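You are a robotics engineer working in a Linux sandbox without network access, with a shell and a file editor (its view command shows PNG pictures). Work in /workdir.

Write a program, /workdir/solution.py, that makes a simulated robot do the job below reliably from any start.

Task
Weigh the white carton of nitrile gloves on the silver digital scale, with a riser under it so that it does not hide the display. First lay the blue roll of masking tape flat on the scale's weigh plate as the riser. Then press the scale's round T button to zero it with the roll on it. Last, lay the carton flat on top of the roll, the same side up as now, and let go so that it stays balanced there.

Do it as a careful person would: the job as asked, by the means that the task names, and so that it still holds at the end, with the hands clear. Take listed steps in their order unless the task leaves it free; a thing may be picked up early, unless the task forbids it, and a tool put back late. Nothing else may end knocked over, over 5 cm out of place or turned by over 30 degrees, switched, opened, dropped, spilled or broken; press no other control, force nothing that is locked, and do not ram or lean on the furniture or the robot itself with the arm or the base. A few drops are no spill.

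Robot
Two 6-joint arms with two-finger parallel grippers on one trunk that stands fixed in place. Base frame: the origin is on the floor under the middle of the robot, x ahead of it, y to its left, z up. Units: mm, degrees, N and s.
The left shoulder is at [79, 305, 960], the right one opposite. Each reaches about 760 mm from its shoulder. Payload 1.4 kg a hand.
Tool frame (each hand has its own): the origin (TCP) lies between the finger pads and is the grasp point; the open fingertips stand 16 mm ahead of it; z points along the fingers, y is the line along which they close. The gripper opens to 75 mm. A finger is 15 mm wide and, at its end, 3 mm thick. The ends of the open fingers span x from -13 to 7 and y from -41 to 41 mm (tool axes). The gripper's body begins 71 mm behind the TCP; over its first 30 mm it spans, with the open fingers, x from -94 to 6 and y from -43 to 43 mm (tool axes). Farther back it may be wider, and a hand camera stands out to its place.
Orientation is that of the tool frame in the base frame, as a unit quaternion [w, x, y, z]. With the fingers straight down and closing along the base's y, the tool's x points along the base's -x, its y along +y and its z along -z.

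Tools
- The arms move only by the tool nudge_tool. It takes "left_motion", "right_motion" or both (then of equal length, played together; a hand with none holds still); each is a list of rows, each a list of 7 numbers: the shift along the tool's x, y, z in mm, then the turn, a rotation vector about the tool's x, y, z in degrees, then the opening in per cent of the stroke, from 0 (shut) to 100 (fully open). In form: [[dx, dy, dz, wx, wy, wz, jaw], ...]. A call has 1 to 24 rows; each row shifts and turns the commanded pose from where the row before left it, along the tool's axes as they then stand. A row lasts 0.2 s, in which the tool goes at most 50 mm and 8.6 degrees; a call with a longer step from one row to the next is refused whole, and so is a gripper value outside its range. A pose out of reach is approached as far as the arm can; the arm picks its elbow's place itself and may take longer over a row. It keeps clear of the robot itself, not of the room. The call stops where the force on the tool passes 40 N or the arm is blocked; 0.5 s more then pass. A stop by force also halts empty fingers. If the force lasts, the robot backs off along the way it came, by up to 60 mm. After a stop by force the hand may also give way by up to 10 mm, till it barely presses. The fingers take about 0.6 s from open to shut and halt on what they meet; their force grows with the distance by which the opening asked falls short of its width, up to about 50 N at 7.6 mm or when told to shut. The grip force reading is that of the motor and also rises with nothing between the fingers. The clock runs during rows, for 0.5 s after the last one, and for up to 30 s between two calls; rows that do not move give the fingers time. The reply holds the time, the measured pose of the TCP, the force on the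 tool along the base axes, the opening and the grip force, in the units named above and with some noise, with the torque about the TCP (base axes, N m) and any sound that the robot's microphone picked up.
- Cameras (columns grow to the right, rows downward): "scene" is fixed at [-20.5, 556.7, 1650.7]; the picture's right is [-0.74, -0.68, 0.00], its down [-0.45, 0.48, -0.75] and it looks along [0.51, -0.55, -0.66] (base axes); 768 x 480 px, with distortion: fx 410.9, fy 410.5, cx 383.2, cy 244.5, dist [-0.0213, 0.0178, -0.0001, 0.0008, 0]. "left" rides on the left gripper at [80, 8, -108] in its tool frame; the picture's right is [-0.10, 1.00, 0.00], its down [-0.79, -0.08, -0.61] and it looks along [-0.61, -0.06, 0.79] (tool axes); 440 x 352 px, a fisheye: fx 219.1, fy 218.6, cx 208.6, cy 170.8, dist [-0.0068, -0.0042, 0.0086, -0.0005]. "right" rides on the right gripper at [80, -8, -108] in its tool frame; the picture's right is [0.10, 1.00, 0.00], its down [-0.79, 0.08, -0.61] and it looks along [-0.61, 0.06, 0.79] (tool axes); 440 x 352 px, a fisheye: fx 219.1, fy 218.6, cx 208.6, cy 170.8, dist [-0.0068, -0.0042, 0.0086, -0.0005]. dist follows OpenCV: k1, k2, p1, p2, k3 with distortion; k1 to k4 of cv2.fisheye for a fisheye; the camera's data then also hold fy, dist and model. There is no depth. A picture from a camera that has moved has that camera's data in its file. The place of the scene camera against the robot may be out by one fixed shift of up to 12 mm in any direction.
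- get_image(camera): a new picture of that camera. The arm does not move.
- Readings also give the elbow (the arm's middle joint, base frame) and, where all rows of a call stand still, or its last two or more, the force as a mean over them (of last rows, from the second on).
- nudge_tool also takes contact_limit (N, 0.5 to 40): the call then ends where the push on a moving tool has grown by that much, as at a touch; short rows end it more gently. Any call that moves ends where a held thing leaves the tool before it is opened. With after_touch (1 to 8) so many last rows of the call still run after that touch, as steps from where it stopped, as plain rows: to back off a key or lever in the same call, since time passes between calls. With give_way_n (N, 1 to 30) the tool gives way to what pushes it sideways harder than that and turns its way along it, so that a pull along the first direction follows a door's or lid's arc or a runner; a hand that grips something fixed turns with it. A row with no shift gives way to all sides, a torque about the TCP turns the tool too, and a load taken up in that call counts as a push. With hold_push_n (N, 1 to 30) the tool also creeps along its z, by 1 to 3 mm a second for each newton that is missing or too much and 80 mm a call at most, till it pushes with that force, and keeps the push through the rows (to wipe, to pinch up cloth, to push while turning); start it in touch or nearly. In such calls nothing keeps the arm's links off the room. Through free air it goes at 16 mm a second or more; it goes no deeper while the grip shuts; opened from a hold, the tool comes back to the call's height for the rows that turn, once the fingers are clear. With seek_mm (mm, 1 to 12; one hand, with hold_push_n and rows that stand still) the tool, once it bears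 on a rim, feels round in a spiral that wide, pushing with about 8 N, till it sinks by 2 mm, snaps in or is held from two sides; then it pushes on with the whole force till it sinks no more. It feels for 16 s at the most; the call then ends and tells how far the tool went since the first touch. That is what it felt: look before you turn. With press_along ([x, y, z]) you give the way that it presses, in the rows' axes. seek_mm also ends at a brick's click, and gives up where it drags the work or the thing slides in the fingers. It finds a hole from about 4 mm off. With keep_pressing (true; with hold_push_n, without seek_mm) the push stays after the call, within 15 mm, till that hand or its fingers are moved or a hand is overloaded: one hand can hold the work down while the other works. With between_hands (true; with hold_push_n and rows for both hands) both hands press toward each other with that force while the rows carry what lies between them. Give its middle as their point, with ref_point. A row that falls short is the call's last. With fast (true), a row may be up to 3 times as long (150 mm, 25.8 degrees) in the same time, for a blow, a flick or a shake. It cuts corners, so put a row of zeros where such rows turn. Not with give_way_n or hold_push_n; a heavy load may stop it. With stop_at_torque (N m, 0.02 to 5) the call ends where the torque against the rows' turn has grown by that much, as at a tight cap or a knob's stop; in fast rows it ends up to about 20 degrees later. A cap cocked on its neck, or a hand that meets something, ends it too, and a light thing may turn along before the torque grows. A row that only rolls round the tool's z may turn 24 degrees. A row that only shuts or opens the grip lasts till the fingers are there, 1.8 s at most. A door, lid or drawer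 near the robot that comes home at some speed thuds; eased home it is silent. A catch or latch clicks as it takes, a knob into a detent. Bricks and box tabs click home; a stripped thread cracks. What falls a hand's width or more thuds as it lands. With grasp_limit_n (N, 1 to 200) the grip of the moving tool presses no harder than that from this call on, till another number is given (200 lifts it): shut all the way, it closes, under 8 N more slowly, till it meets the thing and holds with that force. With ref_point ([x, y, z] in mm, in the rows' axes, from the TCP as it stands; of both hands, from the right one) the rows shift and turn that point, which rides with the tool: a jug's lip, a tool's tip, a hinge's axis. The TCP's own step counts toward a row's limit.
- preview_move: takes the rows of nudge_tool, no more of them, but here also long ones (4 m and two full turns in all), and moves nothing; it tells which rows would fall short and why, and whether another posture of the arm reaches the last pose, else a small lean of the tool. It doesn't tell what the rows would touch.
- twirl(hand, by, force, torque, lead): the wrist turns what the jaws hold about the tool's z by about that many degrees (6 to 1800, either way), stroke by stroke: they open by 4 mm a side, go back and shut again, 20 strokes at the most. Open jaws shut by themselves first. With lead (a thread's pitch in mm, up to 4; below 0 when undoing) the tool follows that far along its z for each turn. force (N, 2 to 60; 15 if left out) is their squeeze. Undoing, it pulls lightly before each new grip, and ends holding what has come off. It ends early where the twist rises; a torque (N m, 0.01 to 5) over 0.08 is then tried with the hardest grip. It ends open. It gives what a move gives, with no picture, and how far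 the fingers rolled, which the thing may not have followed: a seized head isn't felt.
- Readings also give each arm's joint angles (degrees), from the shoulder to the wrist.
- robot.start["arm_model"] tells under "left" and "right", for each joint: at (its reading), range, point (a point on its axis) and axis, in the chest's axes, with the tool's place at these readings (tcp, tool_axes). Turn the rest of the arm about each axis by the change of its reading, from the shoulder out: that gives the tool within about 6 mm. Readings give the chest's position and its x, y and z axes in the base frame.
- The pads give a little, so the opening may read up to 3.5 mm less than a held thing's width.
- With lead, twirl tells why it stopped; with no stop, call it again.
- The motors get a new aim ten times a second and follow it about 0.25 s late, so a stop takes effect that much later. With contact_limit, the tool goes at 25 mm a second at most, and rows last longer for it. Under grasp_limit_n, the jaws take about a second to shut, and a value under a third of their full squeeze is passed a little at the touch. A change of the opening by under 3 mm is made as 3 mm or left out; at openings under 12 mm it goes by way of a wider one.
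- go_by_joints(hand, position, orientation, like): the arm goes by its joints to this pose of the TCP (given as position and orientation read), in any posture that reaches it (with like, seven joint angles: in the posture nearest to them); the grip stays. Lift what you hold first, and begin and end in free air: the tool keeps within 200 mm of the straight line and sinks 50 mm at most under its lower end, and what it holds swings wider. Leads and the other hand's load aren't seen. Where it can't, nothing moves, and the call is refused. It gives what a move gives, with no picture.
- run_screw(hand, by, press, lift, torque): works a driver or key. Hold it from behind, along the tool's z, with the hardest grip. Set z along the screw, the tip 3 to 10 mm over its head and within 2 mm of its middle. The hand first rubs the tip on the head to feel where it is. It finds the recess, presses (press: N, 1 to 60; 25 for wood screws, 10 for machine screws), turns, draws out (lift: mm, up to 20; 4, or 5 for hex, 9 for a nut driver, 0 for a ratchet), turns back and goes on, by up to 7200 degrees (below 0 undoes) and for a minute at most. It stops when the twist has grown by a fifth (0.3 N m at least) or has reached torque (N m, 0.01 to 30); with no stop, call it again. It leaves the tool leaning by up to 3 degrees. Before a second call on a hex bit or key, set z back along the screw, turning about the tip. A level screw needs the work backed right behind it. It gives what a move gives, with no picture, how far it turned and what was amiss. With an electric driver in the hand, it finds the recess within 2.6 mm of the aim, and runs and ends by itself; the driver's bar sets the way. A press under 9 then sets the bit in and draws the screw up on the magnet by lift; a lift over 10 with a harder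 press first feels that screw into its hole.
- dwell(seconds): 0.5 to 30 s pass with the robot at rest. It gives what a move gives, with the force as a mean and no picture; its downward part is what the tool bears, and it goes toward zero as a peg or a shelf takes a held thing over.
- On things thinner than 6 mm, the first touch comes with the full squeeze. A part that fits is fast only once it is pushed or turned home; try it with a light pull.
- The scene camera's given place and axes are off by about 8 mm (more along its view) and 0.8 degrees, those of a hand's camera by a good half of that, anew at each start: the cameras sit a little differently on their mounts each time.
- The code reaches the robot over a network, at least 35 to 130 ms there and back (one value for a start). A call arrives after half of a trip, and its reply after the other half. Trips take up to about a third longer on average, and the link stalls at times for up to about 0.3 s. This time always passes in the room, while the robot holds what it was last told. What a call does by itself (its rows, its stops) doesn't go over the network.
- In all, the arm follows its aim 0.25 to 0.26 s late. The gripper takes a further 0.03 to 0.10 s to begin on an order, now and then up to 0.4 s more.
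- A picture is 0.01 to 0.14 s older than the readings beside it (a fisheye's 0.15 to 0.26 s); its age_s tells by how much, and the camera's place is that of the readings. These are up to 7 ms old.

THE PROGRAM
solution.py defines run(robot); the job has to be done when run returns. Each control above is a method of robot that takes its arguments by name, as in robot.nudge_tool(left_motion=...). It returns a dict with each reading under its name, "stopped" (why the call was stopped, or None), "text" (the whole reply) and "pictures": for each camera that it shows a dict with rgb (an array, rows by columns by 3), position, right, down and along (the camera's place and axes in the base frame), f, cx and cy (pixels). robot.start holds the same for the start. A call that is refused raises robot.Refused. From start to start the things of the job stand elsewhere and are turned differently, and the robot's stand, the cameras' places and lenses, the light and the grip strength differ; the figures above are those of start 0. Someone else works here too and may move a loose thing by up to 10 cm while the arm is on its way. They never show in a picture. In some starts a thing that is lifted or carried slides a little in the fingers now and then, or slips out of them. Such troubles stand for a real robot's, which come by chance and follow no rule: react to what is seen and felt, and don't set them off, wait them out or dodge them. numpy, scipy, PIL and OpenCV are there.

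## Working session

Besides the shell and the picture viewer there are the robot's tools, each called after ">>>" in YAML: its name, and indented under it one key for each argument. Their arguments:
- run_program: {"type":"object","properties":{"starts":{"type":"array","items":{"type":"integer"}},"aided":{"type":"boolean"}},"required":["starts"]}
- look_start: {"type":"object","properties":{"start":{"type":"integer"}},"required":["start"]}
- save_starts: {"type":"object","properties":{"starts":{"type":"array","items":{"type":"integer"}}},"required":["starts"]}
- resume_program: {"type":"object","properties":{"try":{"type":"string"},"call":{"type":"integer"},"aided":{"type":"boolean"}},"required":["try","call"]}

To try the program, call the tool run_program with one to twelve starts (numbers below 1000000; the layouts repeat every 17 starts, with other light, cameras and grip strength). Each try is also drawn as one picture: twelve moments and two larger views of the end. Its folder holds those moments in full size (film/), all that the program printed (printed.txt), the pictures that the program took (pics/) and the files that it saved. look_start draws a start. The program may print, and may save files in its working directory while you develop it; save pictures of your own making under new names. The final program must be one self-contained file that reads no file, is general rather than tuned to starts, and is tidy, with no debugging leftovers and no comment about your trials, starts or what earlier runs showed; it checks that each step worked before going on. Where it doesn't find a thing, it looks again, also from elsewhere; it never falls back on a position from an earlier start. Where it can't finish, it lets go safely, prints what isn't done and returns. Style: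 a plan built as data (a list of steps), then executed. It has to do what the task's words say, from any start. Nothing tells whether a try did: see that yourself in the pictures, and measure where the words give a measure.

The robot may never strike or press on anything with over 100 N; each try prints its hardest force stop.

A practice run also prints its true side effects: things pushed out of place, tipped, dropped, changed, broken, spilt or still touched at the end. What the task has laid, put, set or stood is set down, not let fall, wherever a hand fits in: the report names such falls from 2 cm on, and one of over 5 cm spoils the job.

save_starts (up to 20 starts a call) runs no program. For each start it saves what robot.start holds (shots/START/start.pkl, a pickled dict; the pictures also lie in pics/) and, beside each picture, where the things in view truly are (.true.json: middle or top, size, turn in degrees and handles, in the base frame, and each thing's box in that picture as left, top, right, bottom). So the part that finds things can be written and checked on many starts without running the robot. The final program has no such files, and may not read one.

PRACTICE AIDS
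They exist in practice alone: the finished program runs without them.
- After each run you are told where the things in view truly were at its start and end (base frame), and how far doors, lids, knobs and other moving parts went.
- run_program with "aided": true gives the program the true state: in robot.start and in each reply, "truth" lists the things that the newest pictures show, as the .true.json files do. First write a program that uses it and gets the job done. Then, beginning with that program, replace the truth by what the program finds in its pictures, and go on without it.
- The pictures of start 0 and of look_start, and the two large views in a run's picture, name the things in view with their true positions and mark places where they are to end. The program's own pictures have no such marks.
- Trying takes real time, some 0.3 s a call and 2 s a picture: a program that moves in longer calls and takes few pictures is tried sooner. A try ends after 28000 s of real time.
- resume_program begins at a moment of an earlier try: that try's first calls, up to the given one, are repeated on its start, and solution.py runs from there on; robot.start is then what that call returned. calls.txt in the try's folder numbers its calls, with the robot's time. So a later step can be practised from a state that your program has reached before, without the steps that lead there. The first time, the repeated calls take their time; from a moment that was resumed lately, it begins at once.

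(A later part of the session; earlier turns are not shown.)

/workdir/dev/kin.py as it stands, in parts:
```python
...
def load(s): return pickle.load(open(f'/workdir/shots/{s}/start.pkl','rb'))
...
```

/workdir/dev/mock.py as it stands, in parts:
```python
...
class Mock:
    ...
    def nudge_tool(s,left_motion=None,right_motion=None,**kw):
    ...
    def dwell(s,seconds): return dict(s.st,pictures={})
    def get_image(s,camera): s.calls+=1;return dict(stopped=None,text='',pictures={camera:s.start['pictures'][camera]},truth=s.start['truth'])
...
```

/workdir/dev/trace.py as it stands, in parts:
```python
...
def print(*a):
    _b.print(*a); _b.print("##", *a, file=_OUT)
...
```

View /tmp/last3.png

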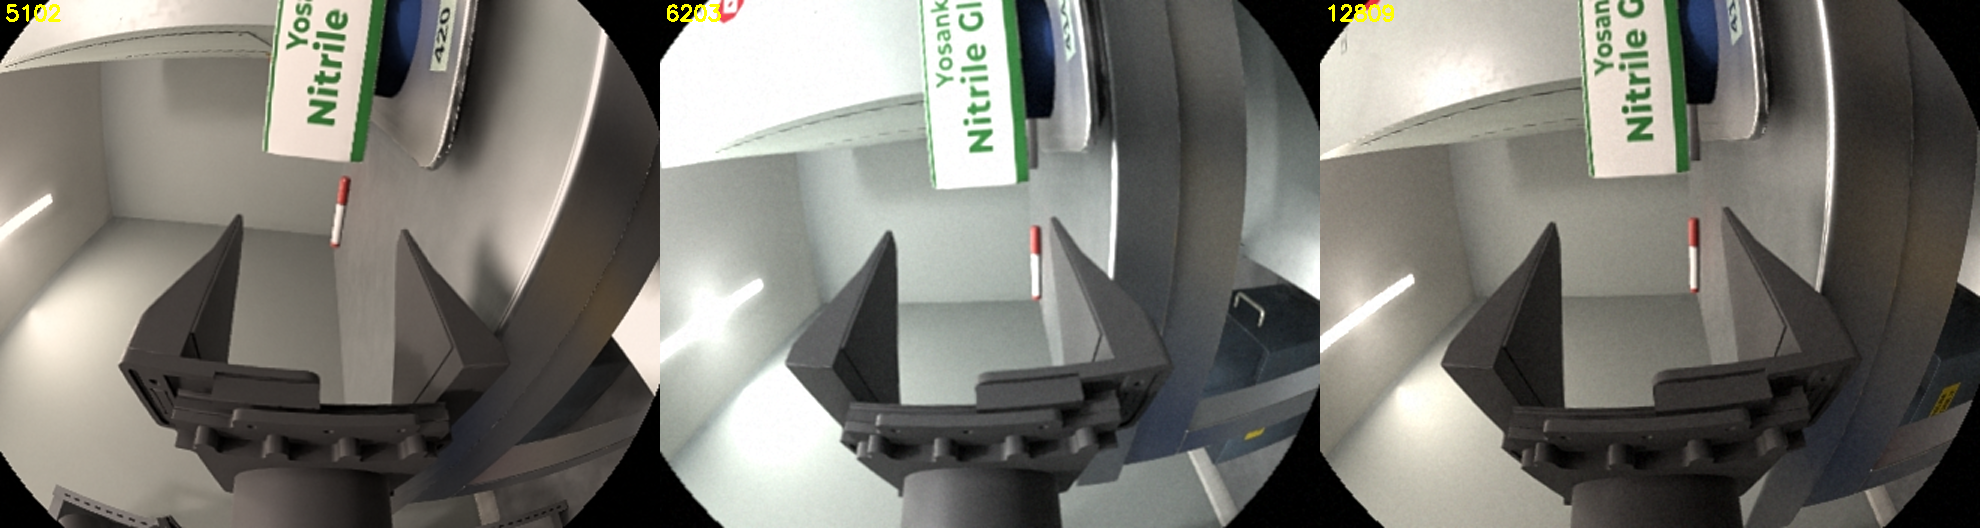

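```bash
cd /workdir; ls runs | sed 's/_start.*//' | uniq -c | tail -22; ls dev
```

```text
      1 014
      1 015
      3 016
      2 017
      1 018
      3 019
      6 020
      6 021
      6 022
      4 023
      6 024
     12 025
     12 028
     12 029
     12 030
     12 031
     12 032
      1 033
      1 035
      1 036
     12 037
     12 038
bt.py
build.sh
bv.py
c1.py
cam.py
cartonposes.pkl
cs.py
d1.py
d2.py
e1.py
e2.py
e3.py
e4.py
ed.py
ends.py
ev.py
fp.py
fv.py
fw.py
fx.py
fy.py
fz.py
guard.py
h1.py
h2.py
heldcheck.py
kin.py
lib0.py
lib1.py
m1.py
mock.py
mom.py
mont.py
oc.py
old_p2.txt
old_p4.txt
old_p8.txt
p0_head.py
p1_geom.py
p2_view.py
p3_roll.py
p4_scale.py
p5_carton.py
p6_arm.py
p7_plan.py
p8_job.py
pr.py
pt.py
reach.py
resume_rig.py
rig.sh
s1.py
scalerep.py
scaletest.py
scenetest.py
side0.npy
sideT.npy
skew.py
sv.py
t1.py
t2.py
t3.py
t4.py
t5.py
t6.py
tex1.py
tex2.py
trace.py
tv.sh
v1.py
v2.py
v3.py
v4.py
v5.py
v6.py
v7.py
v8.py
v9.py
vt.py
words.txt
x1.py
x2.py
x3.py
x4.py
x5.py
x6.py
x7.py
xlib.py
y1.py
y2.py
y3.py
y4.py
y5.py
```

```bash
cd /workdir; cat runs/038_start6203/printed.txt; tail -40 runs/038_start6203/calls.txt | cut -c1-260; grep -n "^def \|^class \|^    def " solution.py | tail -70
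```

```text
Done: the carton lies on the roll on the zeroed scale.
75 120.7 s nudge_tool
76 122.1 s nudge_tool
77 122.3 s get_image
78 124.1 s nudge_tool
79 124.3 s get_image
80 126.6 s nudge_tool
81 126.7 s get_image
82 129.5 s nudge_tool
83 129.6 s get_image
84 131.4 s nudge_tool
85 131.5 s get_image
86 132.7 s go_by_joints
87 134.1 s dwell
88 135.0 s go_by_joints
89 136.5 s dwell
90 136.6 s get_image
91 138.0 s go_by_joints
92 139.2 s go_by_joints
93 140.3 s go_by_joints
94 141.2 s go_by_joints
95 142.6 s dwell
96 142.8 s get_image
97 144.1 s go_by_joints
98 145.6 s dwell
99 146.5 s go_by_joints
100 147.4 s go_by_joints
101 148.9 s dwell
102 149.0 s get_image
103 150.3 s go_by_joints
104 151.8 s dwell
105 155.4 s nudge_tool
106 156.3 s go_by_joints
107 157.7 s dwell
108 159.0 s nudge_tool
109 161.8 s nudge_tool
110 163.5 s nudge_tool
111 163.6 s get_image
112 168.4 s nudge_tool
113 171.6 s nudge_tool
114 175.3 s nudge_tool
1102:def plan_carton_release(scene, arm, grip, spare):
1124:def squared(scene):
1129:class CartonTake:
1135:    def reaches(self, scene, spare):
1142:    def cost(self, scene, spare):
1150:def plan_carton(scene, arms, failures):
1178:def slant(pose):
1182:def levelled(pose, about):
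1187:def carton_height(carton):
1191:def has_moved(before, after):
1196:class Load:
1205:class Job:
1206:    def __init__(self, robot):
1219:    def travel(self, arm, goal, within=None):
1234:    def rest(self, arm):
1238:    def use(self, arm):
1245:    def by_preference(self):
1248:    def vantage(self, view, points, stands):
1255:    def see_roll(self, view, arm, expected=None, half=(140, 140)):
1266:    def see_scale(self, view, arm, expected=None, half=(120, 120)):
1274:    def see_carton(self, view, arm, near=False):
1283:    def sweep_for_carton(self, view, arm):
1288:    def note_carton(self, found, view, arm):
1300:    def track_carton(self, view):
1314:    def scene_view(self):
1318:    def views(self, fixed):
1328:    def not_in(self, view, arm, names):
1335:    def search(self, *names, fixed=True):
1342:    def inspect(self, name):
1357:    def display_is_covered(self):
1360:    def inspect_plate(self):
1369:    def grasp(self, name, held, middle, thickness):
1375:    def check_grip(self):
1379:    def look_in_hand(self):
1394:    def bring(self, pose, **how):
1399:    def set_down(self, pose):
1407:    def release(self):
1417:    def withdraw(self, hand):
1426:    def put_down(self, place):
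1435:    def let_go(self):
1450:    def survey(self):
1454:    def raise_hands(self):
1463:    def hands_are_up(self):
1466:    def find_things(self):
1471:    def things_are_found(self):
1476:    def lay_roll(self):
1488:    def take_roll(self, target):
1510:    def carry_roll(self, target):
1535:    def roll_is_on_plate(self):
1539:    def roll_lies_within(self, limit):
1542:    def insist_on_roll(self, limit):
1550:    def watch_button(self, half):
1559:    def press_button(self):
1579:    def display_shows_zero(self):
1594:    def lay_carton(self):
1598:    def get_carton(self):
1619:    def look_at_carton(self):
1625:    def face_carton(self, take):
1639:    def take_carton(self, grip):
1648:    def straddle_carton(self, grip):
1673:    def carton_goal(self):
1679:    def sight_roll(self):
1693:    def carry_carton(self):
1713:    def carton_is_on_roll(self):
1720:    def clear_hands(self):
1724:    def hands_are_clear(self):
1729:class Step:
1747:def attempt(job, what, action):
1756:def carry_out(job, step):
1765:def run(robot):
```

```bash
cd /workdir; ls -d runs/03[3-6]*; for d in runs/03[356]*; do echo == $d; tail -15 $d/printed.txt | cut -c1-200; tail -30 $d/solution.py | cut -c1-160; done | head -190
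```

```text
runs/033_start202
runs/035_start202
runs/036_start202
== runs/033_start202
t: 197.3
left_position: [292.3, 383.2, 1019.5]
left_orientation: [0.274, -0.19, 0.942, 0.023]
left_contact_force: [0.1, -0.6, 0.8]
left_mean force: [0.19, -0.56, 0.51]
left_wrist_torque: [-0.02, 0.05, 0.04]
left_gripper_width: 75.1
left_finger_force: 0.0
left_joint angles: [-22.1, -24.8, 0.0, 117.8,
def run(robot):
    for i in range(12):
        r = robot.dwell(seconds=0.7 + 0.37 * i)
    print(r["text"][:300])
== runs/035_start202
lay the carton on the roll True True
take the hands clear True True
    job = Job(robot)
    tries = {step.what: step.tries for step in PLAN}
    while undone := [step for step in PLAN if step.act not in job.done]:
        step = undone[0]
        tries[step.what] -= 1
        if tries[step.what] < 0 or not carry_out(job, step):
            if not job.load:
                attempt(job, "take the hands clear", Job.clear_hands)
            print("Not done: " + "; ".join(step.what for step in undone) + ".")
            return
    print("Done: the carton lies on the roll on the zeroed scale.")
FROM=5; WAIT=1.0


import pickle as _pk
def run(robot):
    start = dict(_pk.load(open("/workdir/shots/202/start.pkl", "rb")))
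    robot.dwell(seconds=WAIT)
    pictures = {}
    for camera in ("left", "right", "scene"):
        reply = robot.get_image(camera=camera)
        pictures.update({camera: reply["pictures"][camera]})
    start.update(robot.dwell(seconds=0.5)); start["pictures"] = pictures
    robot.start = start
    job = Job(robot)
    for arm in job.arms: arm.grip(STROKE)
    job.raise_hands(); job.clear_hands(); job.survey(); job.find_things()
    job.use(job.arms[0]); job.inspect_plate()
    for step in PLAN[FROM:]:
        print(step.what, carry_out(job, step), step.act in job.done)
== runs/036_start202
zero the scale with its T button True True
lay the carton on the roll True True
take the hands clear True True
    job = Job(robot)
    tries = {step.what: step.tries for step in PLAN}
    while undone := [step for step in PLAN if step.act not in job.done]:
        step = undone[0]
        tries[step.what] -= 1
        if tries[step.what] < 0 or not carry_out(job, step):
            if not job.load:
                attempt(job, "take the hands clear", Job.clear_hands)
            print("Not done: " + "; ".join(step.what for step in undone) + ".")
            return
    print("Done: the carton lies on the roll on the zeroed scale.")
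FROM=4; WAIT=1.0


import pickle as _pk
def run(robot):
    start = dict(_pk.load(open("/workdir/shots/202/start.pkl", "rb")))
    robot.dwell(seconds=WAIT)
    pictures = {}
    for camera in ("left", "right", "scene"):
        reply = robot.get_image(camera=camera)
        pictures.update({camera: reply["pictures"][camera]})
    start.update(robot.dwell(seconds=0.5)); start["pictures"] = pictures
    robot.start = start
    job = Job(robot)
    for arm in job.arms: arm.grip(STROKE)
    job.raise_hands(); job.clear_hands(); job.survey(); job.find_things()
    job.use(job.arms[0]); job.inspect_plate()
    for step in PLAN[FROM:]:
        print(step.what, carry_out(job, step), step.act in job.done)
```

```bash
cd /workdir; sed -n 1365,1448p solution.py; sed -n 1548,1776p solution.py
```

```text
        return view

    # Holding

    def grasp(self, name, held, middle, thickness):
        self.arm.grip(0)
        self.arm.load_at = held(middle)
        self.load = Load(name, held, thickness, held, self.arm.joints)
        self.check_grip()

    def check_grip(self):
        if self.arm.opening < self.load.thickness:
            raise Trouble(f"the {self.load.name} is not in the fingers")

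    def look_in_hand(self):
        """Measure how the held thing lies in the fingers; returns the picture with that thing left out."""
        self.check_grip()
        view, hand, load = self.arm.look(), self.arm.pose, self.load
        if load.name == "roll":
            outline = ROLL_OUTLINE
            found = find_held_roll(view, hand @ load.held, hand.R[:, 2])
        else:
            outline = box_corners(CARTON_HALF)
            found = find_carton(view, SIDE, hand @ load.held, (25, 20), depths=(0, -12, 12), rolls=(0, -6, 6))
        if found:
            load.held = hand.inv() @ found.pose
        view.hide((hand @ load.held)(outline))
        return view

    def bring(self, pose, **how):
        """Move the held thing to this pose."""
        self.arm.move(pose @ self.load.held.inv(), **how)
        self.check_grip()

    def set_down(self, pose):
        """Lower the held thing a little past where it should touch, ease off, let go and draw away."""
        arm, load = self.arm, self.load
        arm.move(pose.shifted(-3 * UP) @ load.held.inv(), step=6, touching=True, weight=0)
        if arm.opening >= load.thickness and (arm.pose @ load.held).p[2] > pose.p[2] + 15:
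            raise Trouble(f"the {load.name} did not get down")
        self.release()

    def release(self):
        arm, load = self.arm, self.load
        arm.relax()
        hand, self.load = arm.pose, None
        thing, (middle, half) = hand @ load.held, BOXES[load.name]
        height = self.scene.under(thing.p, load.name) + half[2] - middle[2]
        setattr(self.scene, load.name, at_level(thing, height))
        arm.grip(ROLL_JAW if load.name == "roll" else STROKE)
        self.withdraw(hand)

    def withdraw(self, hand):
        """Draw the open fingers from this pose off the carton's end, or else up and back."""
        arm, grip, self.carton_grip = self.arm, self.carton_grip, None
        if grip:
            arm.move(beside_carton(hand @ grip.inv(), grip, 14), step=8, touching=True)
            arm.move(facing_carton(hand @ grip.inv(), grip, 70), touching=True)
        else:
            arm.move(over_roll(arm, hand), step=15, touching=True)

    def put_down(self, place):
        """Carry the held thing over whatever is in the way, and set it down at this place."""
        load = self.load
        now = self.arm.pose @ load.held
        clear = carried(self.scene, now, self.carton_grip).p[2] if self.carton_grip else PLATE + 25
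        for pose, height, within in ((now, clear, 10), (place, clear, 5), (place, place.p[2] + 10, 4)):
            self.bring(at_level(pose, height), step=50, within=within, weight=WEIGHTS[load.name])
        self.set_down(place)

    def let_go(self):
        """After trouble: put what is still held back where it was, and get the hand into free air."""
        arm, load = self.arm, self.load
        arm.take_in(self.robot.dwell(seconds=0.6))
        if load and arm.opening >= load.thickness:
            self.put_down(arm.kinematics.forward(load.first_joints + arm.offsets) @ load.first_held)
        elif load:
            self.release()
        else:
            arm.relax()
            if self.carton_grip or self.scene.gap(arm.pose, arm.opening) < 15:
                self.withdraw(arm.pose)

    # Getting ready
    # The button

    def watch_button(self, half):
        """Find the scale from here and return the picture; failing that, see whether the roll has shifted."""
        view = self.arm.look()
        if self.see_scale(view, self.arm, half=half):
            return view
        if self.see_roll(view, self.arm):
            self.insist_on_roll(25)
        return None

    def press_button(self):
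        scene = self.scene
        arm, axes = plan_press(scene, self.by_preference())
        self.use(arm)
        arm.grip(0)
        self.travel(arm, over_button(arm, on_button(scene.scale, axes)))
        if not self.watch_button((120, 120)):
            self.inspect_plate()
            self.insist_on_roll(20)
            self.travel(arm, over_button(arm, on_button(scene.scale, axes)))
        for height in (28, 14):
            arm.move(on_button(scene.scale, axes).shifted(height * UP), step=20, within=2)
            self.watch_button((25, 25))
        press = on_button(scene.scale, axes)
        arm.move(press.shifted(9 * UP), step=8, within=2)
        self.vain_presses, arm.heard = self.vain_presses + 1, ""
        arm.push(press.shifted(-5 * UP), TIP, 1 + 1.5 * self.vain_presses)
        arm.move(press.shifted(25 * UP), step=15)
        arm.move(over_button(arm, press))

    def display_shows_zero(self):
        """Read the display; only if it cannot be read does the button's click have to do."""
        view = self.watch_button((120, 120))
        widths = [view and lit_width(view, self.scene.scale)]
        view = self.inspect_plate()
        widths.append(view and lit_width(view, self.scene.scale))
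        self.insist_on_roll(20)
        legible = [width for width in widths if width and width > ZERO_WIDTH[0]]
        zero = legible[0] < ZERO_WIDTH[1] if legible else "click" in self.arm.heard
        if zero:
            self.vain_presses = 0
        return zero

    # The carton

    def lay_carton(self):
        self.get_carton()
        self.carry_carton()

    def get_carton(self):
        """Take hold of the carton such that it can go on the roll."""
        self.track_carton(self.scene_view())
        for _ in range(8):
            take = plan_carton(self.scene, self.by_preference(), self.tried_grips)
            if not take:
                self.look_at_carton()
                continue
            self.use(take.arm)
            if not take.squaring and self.plate_seen_by is not take.arm:
                self.inspect_plate()
                self.insist_on_roll(20)
            if self.face_carton(take):
                self.tried_grips.append((take.arm, np.sign(take.grip.p[1])))
                self.take_carton(take.grip)
                if not take.squaring:
                    return
                self.put_down(squared(self.scene))
                self.track_carton(self.scene_view())
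        raise Trouble("no grip on the carton is within reach")

    def look_at_carton(self):
        arm = self.arm
        self.travel(arm, resting(arm, heading(outward(arm, self.scene.carton.p))).shifted(40 * UP))
        if not self.see_carton(arm.look(), arm):
            self.search("carton", fixed=False)

    def face_carton(self, take):
        """Go up to the carton's printed side; returns whether the take still suits what is seen from there."""
        arm, scene = take.arm, self.scene
        arm.grip(STROKE)
        for room in (90, 40):
            self.travel(arm, facing_carton(scene.carton, take.grip, room))
            self.track_carton(self.scene_view())
            if not self.see_carton(arm.look(), arm):
                self.search("carton", fixed=False)
                return False
            if math.isinf(take.cost(scene, 6)):
                return False
        return True

    def take_carton(self, grip):
        arm, scene = self.arm, self.scene
        self.travel(arm, facing_carton(scene.carton, grip, 40), within=5)
        self.carton_grip = grip
        self.straddle_carton(grip)
        self.grasp("carton", arm.pose.inv() @ scene.carton, 0 * UP, 50)
        self.look_in_hand()
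        arm.loosen(0.5)

    def straddle_carton(self, grip):
        """Pass the fingers over and under the carton's end, from a run-up that has ended at just the right height."""
        arm, scene = self.arm, self.scene

        def miss(goal):
            arm.move(goal(), step=10)
            was = scene.carton
            if not self.see_carton(arm.look(), arm, near=True) or has_moved(was, scene.carton):
                raise Trouble("the carton is not where it was")
            return arm.pose(TIP) - goal()(TIP)

        arm.move(beside_carton(scene.carton, grip, 22), step=25)
        miss(lambda: beside_carton(scene.carton, grip, 15))
        for _ in range(6):
            off = miss(lambda: beside_carton(scene.carton, grip, 6))
            if abs(off[2]) < 1.6 and np.linalg.norm(off) < 5:
                break
            arm.move(beside_carton(scene.carton, grip, 17), step=15)
        for goal in (lambda: beside_carton(scene.carton, grip, -9), lambda: scene.carton @ grip):
            for _ in range(3):
                if np.linalg.norm(miss(goal)) < 5:
                    break
        if np.linalg.norm(arm.pose.p - (scene.carton @ grip).p) > 10:
            raise Trouble("the fingers did not get around the carton's end")

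    def carton_goal(self):
        turn = plan_carton_release(self.scene, self.arm, self.carton_grip, 2)[1]
        if turn is None:
            raise Trouble(f"the {self.arm.hand} hand cannot bring the carton to the roll")
        return on_roll(self.scene, turn)

    def sight_roll(self):
        """Hold the carton short of the roll so as to see that below it; returns whether it is found."""
        arm, scene = self.arm, self.scene
        view = self.look_in_hand()
        for spread in (1.0, 1.5, 0.5):
            over = carried(scene, self.carton_goal(), self.carton_grip) @ self.load.held.inv()
            stands = [over.shifted(spread * vec(-back, aside, 0)) for back in (30, 60, 90) for aside in (0, -40, 40)]
            stands = [stand for stand in stands if scene.allows(arm, [stand], STROKE, 6, 10, "carton")]
            arm.move(self.vantage(view, scene.roll(ROLL_OUTLINE), stands or [over]), step=160)
            view = self.look_in_hand()
            if self.see_roll(view, arm):
                return True
        return False

    def carry_carton(self):
        """Lay the held carton on the roll.

        The display is out of sight on the way, so a roll that seems off the plate's middle may only be a
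        misreading of the arm. The plate is then inspected anew, and the next try allows for more.
        """
        arm, scene, grip, roll = self.arm, self.scene, self.carton_grip, self.scene.roll
        arm.move(arm.pose, weight=WEIGHTS["carton"], touching=True)
        self.bring(carried(scene, scene.carton, grip), step=60, within=8)
        if not (self.sight_roll() and self.roll_lies_within(self.roll_leeway)):
            self.plate_seen_by, self.roll_leeway = None, self.roll_leeway + 12
            raise Trouble("the roll does not show in the middle of the plate")
        scene.scale = scene.scale.shifted((scene.roll.p - roll.p) * [1, 1, 0])
        self.bring(carried(scene, self.carton_goal(), grip), step=160)
        self.bring(self.carton_goal().shifted(30 * UP), step=80)
        self.look_in_hand()
        carton = self.carton_goal()
        self.bring(carton.shifted(12 * UP), step=60, within=4)
        self.set_down(carton)

    def carton_is_on_roll(self):
        scene = self.scene
        if not self.see_carton(self.arm.look(), self.arm):
            self.search("carton", fixed=False)
        return (flat_distance(scene.carton.p, scene.roll.p) < 22 and slant(scene.carton) < 1
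                and abs(scene.carton.p[2] - on_roll(scene, 0).p[2]) < 8)

    def clear_hands(self):
        for arm in self.arms:
            self.rest(arm)

    def hands_are_clear(self):
        return all(self.scene.gap(arm.pose, arm.opening) > 25 for arm in self.arms)


@dataclass
class Step:
    what: str
    act: Callable
    worked: Callable = None
    tries: int = 2


PLAN = [
    Step("look over the bench", Job.survey),
    Step("raise the hands", Job.raise_hands, Job.hands_are_up),
    Step("find the scale, the roll and the carton", Job.find_things, Job.things_are_found),
    Step("lay the roll on the weigh plate", Job.lay_roll, Job.roll_is_on_plate, tries=14),
    Step("zero the scale with its T button", Job.press_button, Job.display_shows_zero, tries=6),
    Step("lay the carton on the roll", Job.lay_carton, Job.carton_is_on_roll, tries=5),
    Step("take the hands clear", Job.clear_hands, Job.hands_are_clear),
]


def attempt(job, what, action):
    """Whether the action ran through and did not answer False."""
    try:
        return action(job) in (None, True)
    except (Trouble, job.robot.Refused, np.linalg.LinAlgError, cv2.error) as trouble:
        print(f"While trying to {what}: {trouble}.")
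        return False


def carry_out(job, step):
    """Try the step once and check it; returns whether it is safe to go on."""
    if attempt(job, step.what, step.act) and (not step.worked or attempt(job, step.what, step.worked)):
        job.done.add(step.act)
        return True
    print(f"This has not worked yet: {step.what}.")
    return any(attempt(job, "let go", Job.let_go) for _ in range(3))


def run(robot):
    job = Job(robot)
    tries = {step.what: step.tries for step in PLAN}
    while undone := [step for step in PLAN if step.act not in job.done]:
        step = undone[0]
        tries[step.what] -= 1
        if tries[step.what] < 0 or not carry_out(job, step):
            if not job.load:
                attempt(job, "take the hands clear", Job.clear_hands)
            print("Not done: " + "; ".join(step.what for step in undone) + ".")
            return
    print("Done: the carton lies on the roll on the zeroed scale.")
```

```bash
cd /workdir/runs; tail -22 038_start12809/calls.txt; ls 038_start12809/pics | grep png | tail -12; grep -n "def grip\|def relax\|def loosen\|def move\|def look\|def push" -A22 ../solution.py | sed -n 1,170p
```

```text
86 113.8 s go_by_joints
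87 114.6 s go_by_joints
88 116.0 s dwell
89 116.0 s get_image
90 117.5 s go_by_joints
91 118.8 s dwell
92 119.7 s go_by_joints
93 120.5 s go_by_joints
94 121.9 s dwell
95 121.9 s get_image
96 123.2 s go_by_joints
97 124.5 s dwell
98 128.1 s nudge_tool
99 128.8 s go_by_joints
100 130.2 s dwell
101 131.9 s nudge_tool
102 134.7 s nudge_tool
103 136.7 s nudge_tool
104 136.7 s get_image
105 141.4 s nudge_tool
106 144.7 s nudge_tool
107 148.5 s nudge_tool
076_scene.png
077_left.png
082_left.png
084_left.png
088_left.png
090_left.png
092_left.png
095_left.png
100_left.png
106_left.png
113_left.png
124_left.png
697:    def look(self):
698-        travel = np.linalg.norm(self.joints - self.last_look)
699-        self.loosen(0.08 + min(0.012 * travel, 0.8))
700-        self.last_look = self.joints
701-        picture = self.robot.get_image(camera=self.hand)["pictures"][self.hand]
702-        hand = self.pose
703-        effect = self.effect(hand.p)
704-        spread = np.sqrt(np.diag(effect @ self.covariance @ effect.T))
705-        view = View(picture, hand @ self.mount, (spread[2] + 3, spread[3:5].max() + 0.5))
706-        solid = np.vstack([FINGER_BACK, FINGER_BACK * [1, 0, 1], FINGER_PAD])
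707-        for side in (-1, 1):
708-            view.hide(hand(finger(solid, side, self.opening)))
709-        view.hide(hand(np.array([[x, y, z] for x in (6, -94) for y in (-66, 66) for z in (-62, -100)])))
710-        return view
711-
712-    def find_camera(self):
713-        """Correct the camera's place on the gripper by where the open fingers show in its picture."""
714-        view = View(self.robot.get_image(camera=self.hand)["pictures"][self.hand], self.mount)
715-        fingers = fit_edges(view, level([0, 0, 0]), vec(5, 5, 5, 0.3, 0.3, 0.3),
716-                            lambda v, _: finger_edges(v, self.opening), narrowing(14))
717-        if fingers.quality > 0.6:
718-            self.mount = fingers.pose.inv() @ self.mount
719-        return fingers.quality > 0.6
--
721:    def loosen(self, degrees):
722-        self.covariance = self.covariance + np.diag((degrees * vec(0.4, 0.6, 0.7, 1, 0.8, 0.8)) ** 2)
723-
724-    def learn(self, view, sighting, height):
725-        """Take in that the thing just seen lies level at this height; returns its corrected pose."""
726-        seen, before = sighting.pose, self.pose
727-        miss = vec(height - seen.p[2], *rotvec(turn_between(seen.R[:, 2], UP))[:2])
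728-        effect = self.effect(seen.p)[2:5]
729-        distance = np.linalg.norm(seen.p - before(self.mount.p))
730-        noise = sighting.covariance[2:5, 2:5] + np.diag((vec(1.0, 0.5, 0.5) * max(1, distance / 200) ** 2) ** 2)
731-        expected = effect @ self.covariance @ effect.T
732-        surprise = miss @ np.linalg.solve(expected + noise, miss)
733-        gain = self.covariance @ effect.T @ np.linalg.inv(expected + noise * max(1, surprise / 25))
734-        self.offsets = self.offsets + gain @ miss
735-        self.covariance = (np.eye(6) - gain @ effect) @ self.covariance
736-        view.pose = self.pose @ self.mount
737-        return self.pose @ before.inv() @ seen
738-
739-    # Moving
740-
741-    def give(self, joints):
742-        """Degrees by which each joint gives way to each newton of the load."""
743-        lever = jacobian(lambda q: self.kinematics.forward(q)(self.load_at)[2:], joints)[1][0]
--
819:    def move(self, goal, straight=True, step=35, within=None, touching=False, weight=None):
820-        """Go to the goal, there bearing `weight`; with `within`, correct the end till it is that near."""
821-        weight = self.weight if weight is None else weight
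822-        for _ in range(4 if within else 1):
823-            least = 1 if weight > self.HEAVY else 1 + round(3 * abs(weight - self.weight))
824-            before, route = self.joints, list(self.route(goal, straight, step, least))
825-            aims = self.aims(route, weight)
826-            stopped = self.convey(aims) if weight > self.HEAVY else self.play(aims + aims[-1:])
827-            if touching:
828-                break
829-            if stopped:
830-                raise Trouble(f"the {self.hand} arm was stopped ({stopped})")
831-            miss = np.linalg.norm(self.pose.p - goal.p)
832-            if miss > 35:
833-                raise Trouble(f"the {self.hand} hand was held up on its way")
834-            self.adapt(np.abs(route[-1][1] - before) > 0.1)
835-            if not within or miss < within:
836-                break
837-
838:    def push(self, goal, point, force):
839-        """Go to the goal, there bear straight down with this point of the hand, and ease off again."""
840-        self.load_at = point
841-        *way, there = self.aims(self.route(goal, True, 6), 0)
842-        deeper = -force * self.give(self.joints)
843-        stopped = self.play(way + [there + share * deeper for share in (0.15, 0.4, 0.7, 1, 1)])
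844-        if not stopped:
845-            self.play([there + deeper / 2, there])
846-
847:    def relax(self):
848-        """Let the command come to where the hand is, so that it neither pushes nor pulls."""
849-        self.weight, self.sense, self.friction, self.bias = 0.0, np.zeros(6), self.FRICTION, np.zeros(6)
850-        self.convey([self.within_range(self.joints)])
851-
852:    def grip(self, opening):
853-        self.jaw = opening
854-        self.play([self.kinematics.inverse(self.aim)[0]] * 3)
855-
856-
857-# ---------------------------------------------------------------- choosing grips and ways
858-
859-ROLL_JAW = 48.0
860-TIP = vec(7, 0, 16)
861-
862-# Balls (x, y, z, radius) that stand for the gripper's body, camera and wrist, with some air around them.
863-BODY = np.array([*([x, y, z, 4] for x in np.linspace(6, -94, 9) for y in (-43, 0, 43) for z in (-71, -86, -101)),
864-                 [80, 0, -108, 25], [40, 0, -125, 18], *([-44, 0, z, 42] for z in (-125, -155, -185))])
865-FINGER = np.vstack([polyline(line, 10) for line in (FINGER_BACK, FINGER_BACK * [1, 0, 1], FINGER_PAD, FINGER_FLANK,
866-                                                    [FINGER_BACK[3], FINGER_FLANK[3]])])
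867-
868-# The middle and the half size of the box around each thing, in its own frame.
869-BOXES = {"roll": (ROLL_HEIGHT / 2 * UP, vec(ROLL_RADIUS, ROLL_RADIUS, ROLL_HEIGHT / 2)),
870-         "scale": (SCALE_MIDDLE - 9 * UP, vec(*SCALE_HALF, 9)),
871-         "carton": (0 * UP, CARTON_HALF),
872-         "bin": (0 * UP, BIN_HALF)}
873-TOPS = {"bin": BENCH + 2 * BIN_HALF[2], "roll": PLATE + ROLL_HEIGHT, "scale": PLATE}
874-
--
1379:    def look_in_hand(self):
1380-        """Measure how the held thing lies in the fingers; returns the picture with that thing left out."""
1381-        self.check_grip()
1382-        view, hand, load = self.arm.look(), self.arm.pose, self.load
1383-        if load.name == "roll":
1384-            outline = ROLL_OUTLINE
1385-            found = find_held_roll(view, hand @ load.held, hand.R[:, 2])
1386-        else:
1387-            outline = box_corners(CARTON_HALF)
1388-            found = find_carton(view, SIDE, hand @ load.held, (25, 20), depths=(0, -12, 12), rolls=(0, -6, 6))
1389-        if found:
1390-            load.held = hand.inv() @ found.pose
1391-        view.hide((hand @ load.held)(outline))
1392-        return view
1393-
1394-    def bring(self, pose, **how):
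1395-        """Move the held thing to this pose."""
1396-        self.arm.move(pose @ self.load.held.inv(), **how)
1397-        self.check_grip()
1398-
1399-    def set_down(self, pose):
1400-        """Lower the held thing a little past where it should touch, ease off, let go and draw away."""
1401-        arm, load = self.arm, self.load
--
1619:    def look_at_carton(self):
1620-        arm = self.arm
1621-        self.travel(arm, resting(arm, heading(outward(arm, self.scene.carton.p))).shifted(40 * UP))
1622-        if not self.see_carton(arm.look(), arm):
1623-            self.search("carton", fixed=False)
1624-
1625-    def face_carton(self, take):
1626-        """Go up to the carton's printed side; returns whether the take still suits what is seen from there."""
1627-        arm, scene = take.arm, self.scene
1628-        arm.grip(STROKE)
1629-        for room in (90, 40):
1630-            self.travel(arm, facing_carton(scene.carton, take.grip, room))
1631-            self.track_carton(self.scene_view())
1632-            if not self.see_carton(arm.look(), arm):
1633-                self.search("carton", fixed=False)
1634-                return False
1635-            if math.isinf(take.cost(scene, 6)):
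1636-                return False
1637-        return True
1638-
1639-    def take_carton(self, grip):
1640-        arm, scene = self.arm, self.scene
1641-        self.travel(arm, facing_carton(scene.carton, grip, 40), within=5)
```

View /workdir/runs/038_start12809/film.png

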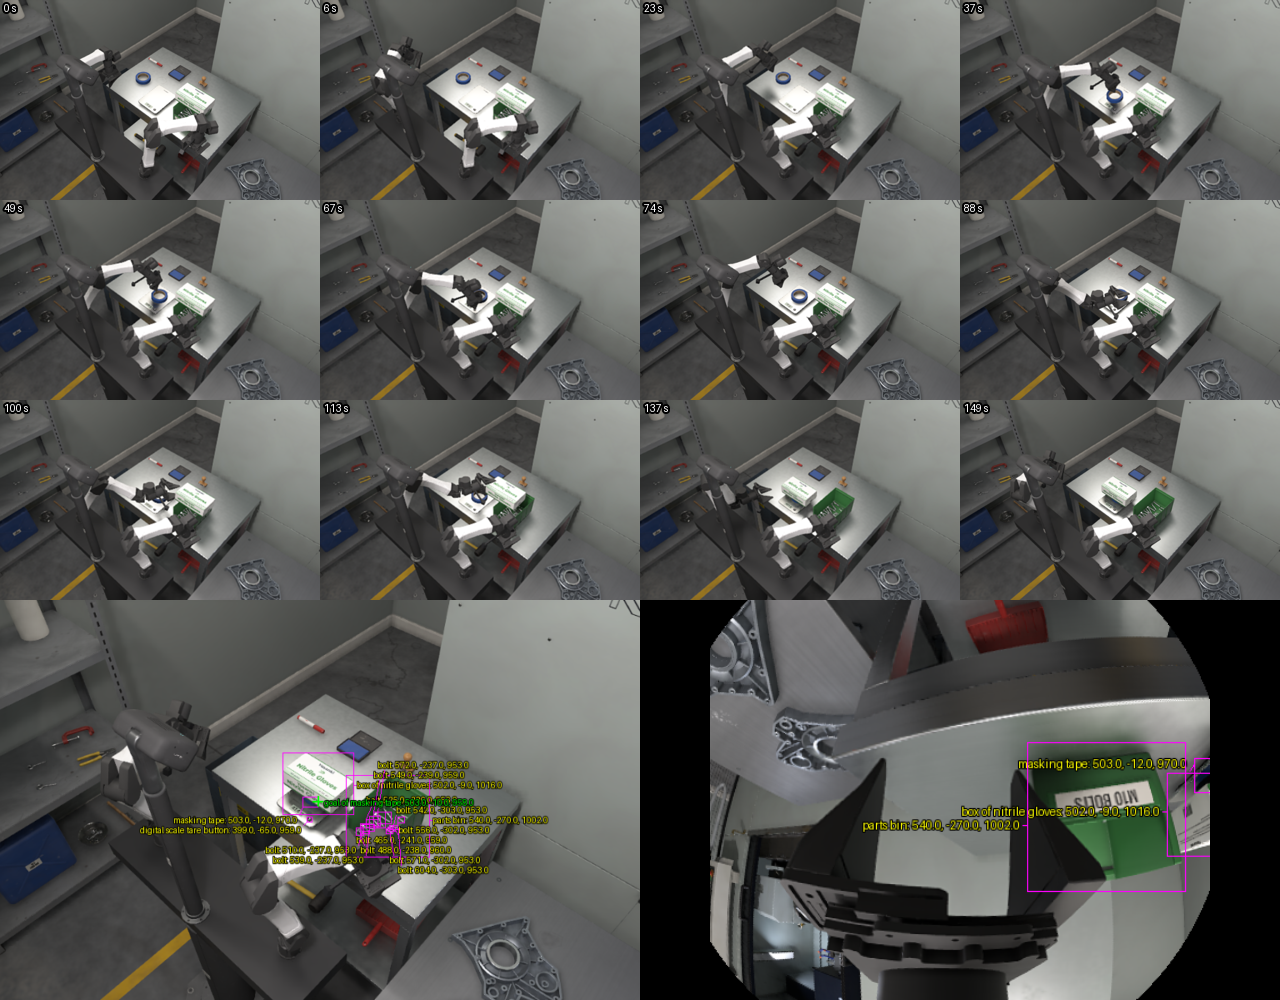

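```bash
cd /workdir; cat > solution.py <<'E'
import cv2, numpy as np
def run(robot):
    ims = []
    def shot(tag):
        p = robot.get_image(camera="scene")["pictures"]["scene"]["rgb"]
        q = robot.get_image(camera="left")["pictures"]["left"]["rgb"]
        cv2.imwrite(f"x_{len(ims):02d}_{tag}_scene.png", np.asarray(p)[..., ::-1])
        cv2.imwrite(f"x_{len(ims):02d}_{tag}_left.png", np.asarray(q)[..., ::-1])
        ims.append(tag)
    shot("open")
    for k in range(4):
        r = robot.nudge_tool(left_motion=[[0, 0, 0, 0, 0, 0, 0]] * 3)
        print("shut", r["left_gripper_width"], r["left_position"])
        shot("shut")
        r = robot.nudge_tool(left_motion=[[0, 0, 0, 0, 0, 0, 100]] * 3)
        robot.dwell(seconds=1.0)
        print("open", r["left_gripper_width"], r["left_position"])
        shot("open")
E
```

```text
(no output)
```

>>> resume_program:
  try: "038_start12809"
  call: 101

```text
start 12809: the program ran to its end; ended at 150 s after 30 calls; force stops 0; side effects: none; picture: runs/039_start12809/film.png
truly, at the start (base frame, mm): masking tape middle [569.0, 210.0, 952.0], turned 63.0 degrees; digital scale pan top [503.0, -10.0, 958.0], turned -90.0 degrees; digital scale tare button middle [399.0, -65.0, 959.0], slid to -0.0 (shut 0.0, open 2.0); box of nitrile gloves middle [540.0, -270.0, 1098.0], turned -90.0 degrees; bolt middle [466.0, -241.0, 960.0], turned -96.0 degrees; bolt middle [478.0, -237.0, 953.0], turned -94.0 degrees; bolt middle [488.0, -238.0, 960.0], turned -97.0 degrees; bolt middle [556.0, -302.0, 953.0], turned 97.0 degrees; bolt middle [510.0, -237.0, 953.0], turned -70.0 degrees; parts bin middle [540.0, -270.0, 1002.0], turned -90.0 degrees; bolt middle [525.0, -236.0, 956.0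], turned -89.0 degrees; digital scale middle [485.0, -10.0, 949.0], turned -90.0 degrees; bolt middle [539.0, -237.0, 953.0], turned -105.0 degrees; bolt middle [549.0, -239.0, 959.0], turned -112.0 degrees
truly, at the end (base frame, mm): masking tape middle [503.0, -12.0, 970.0], turned 38.0 degrees; digital scale pan top [503.0, -10.0, 958.0], turned -90.0 degrees; digital scale tare button middle [399.0, -65.0, 959.0], slid to -0.0 (shut 0.0, open 2.0); box of nitrile gloves middle [502.0, -9.0, 1016.0], turned -89.0 degrees; digital scale middle [485.0, -10.0, 949.0], turned -90.0 degrees; bolt middle [465.0, -241.0, 959.0], turned -96.0 degrees; bolt middle [488.0, -238.0, 960.0], turned -97.0 degrees; bolt middle [542.0, -303.0, 953.0], turned 86.0 degrees; bolt middle [510.0, -237.0, 953.0], turned -70.0 degrees; parts bin middle [540.0, -270.0, 1002.0], turned -90.0 degrees; bolt middle [556.0, -302.0, 953.0], turned 97.0 degrees; bolt middle [525.0, -236.0, 956.0], turned -89.0 degrees; bolt middle [571.0, -302.0, 953.0], turned 107.0 degrees; bolt middle [539.0, -237.0, 953.0], turned -105.0 degrees; ink pad middle [800.0, 50.0, 948.0], turned -90.0 degrees; bolt middle [549.0, -239.0, 959.0], turned -111.0 degrees
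truly, parts that move: digital scale tare button slides from 0 (shut) to 2 (open) mm: -0 at the start, -0 to 2 on the way, -0 at the end
shut 64.6 [503.8, 86.0, 1016.4]
open 74.5 [503.9, 86.0, 1016.4]
shut 64.6 [504.0, 86.1, 1016.3]
open 74.5 [504.0, 86.1, 1016.3]
shut 64.6 [504.0, 85.9, 1016.2]
open 74.5 [504.1, 85.9, 1016.0]
shut 64.6 [503.9, 85.6, 1016.4]
open 74.5 [504.0, 85.8, 1016.4]
```

```bash
cd /workdir; cp solution_final_b.py solution.py; ls -d runs/039*; ls runs/039*/ runs/039*/pics | head -70
```

```text
runs/039_start12809
runs/039_start12809/:
calls.txt
film
film.png
pics
printed.txt
solution.py
x_00_open_left.png
x_00_open_scene.png
x_01_shut_left.png
x_01_shut_scene.png
x_02_open_left.png
x_02_open_scene.png
x_03_shut_left.png
x_03_shut_scene.png
x_04_open_left.png
x_04_open_scene.png
x_05_shut_left.png
x_05_shut_scene.png
x_06_open_left.png
x_06_open_scene.png
x_07_shut_left.png
x_07_shut_scene.png
x_08_open_left.png
x_08_open_scene.png

runs/039_start12809/pics:
123_scene.json
123_scene.png
124_left.json
124_left.png
126_scene.json
126_scene.png
127_left.json
127_left.png
130_scene.json
130_scene.png
131_left.json
131_left.png
133_scene.json
133_scene.png
134_left.json
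134_left.png
137_scene.json
137_scene.png
138_left.json
138_left.png
140_scene.json
140_scene.png
141_left.json
141_left.png
144_scene.json
144_scene.png
145_left.json
145_left.png
147_scene.json
147_scene.png
148_left.json
148_left.png
151_scene.json
151_scene.png
152_left.json
152_left.png
```

```bash
cd /workdir; cat > /tmp/xm.py <<'E'
import glob,cv2,numpy as np,json,sys
d=glob.glob(f'/workdir/runs/{sys.argv[1]}_*')[0]
P=np.array([float(v) for v in sys.argv[2:5]])
j=json.load(open(sorted(glob.glob(d+'/pics/*_scene.json'))[0]))
v=P-np.array(j['position']); x,y,z=[v@np.array(j[k]) for k in('right','down','along')]
f=j.get('f',j.get('fx')); u,w=int(j['cx']+f*x/z),int(j['cy']+f*y/z)
ims=[]
for fn in sorted(glob.glob(d+'/x_*_scene.png')):
    im=cv2.imread(fn)[w-25:w+25,u-30:u+30]
    c=cv2.resize(im,None,fx=5,fy=5,interpolation=cv2.INTER_CUBIC)
    cv2.putText(c,fn.split('/')[-1][2:-10],(5,20),0,.7,(0,255,255),2);ims.append(c)
ims+=[0*ims[0]]*(-len(ims)%5)
cv2.imwrite('/tmp/x.png',np.vstack([np.hstack(ims[i:i+5]) for i in range(0,len(ims),5)]))
E
python3 /tmp/xm.py 039 400 -10 958
```

```text
(no output)
```

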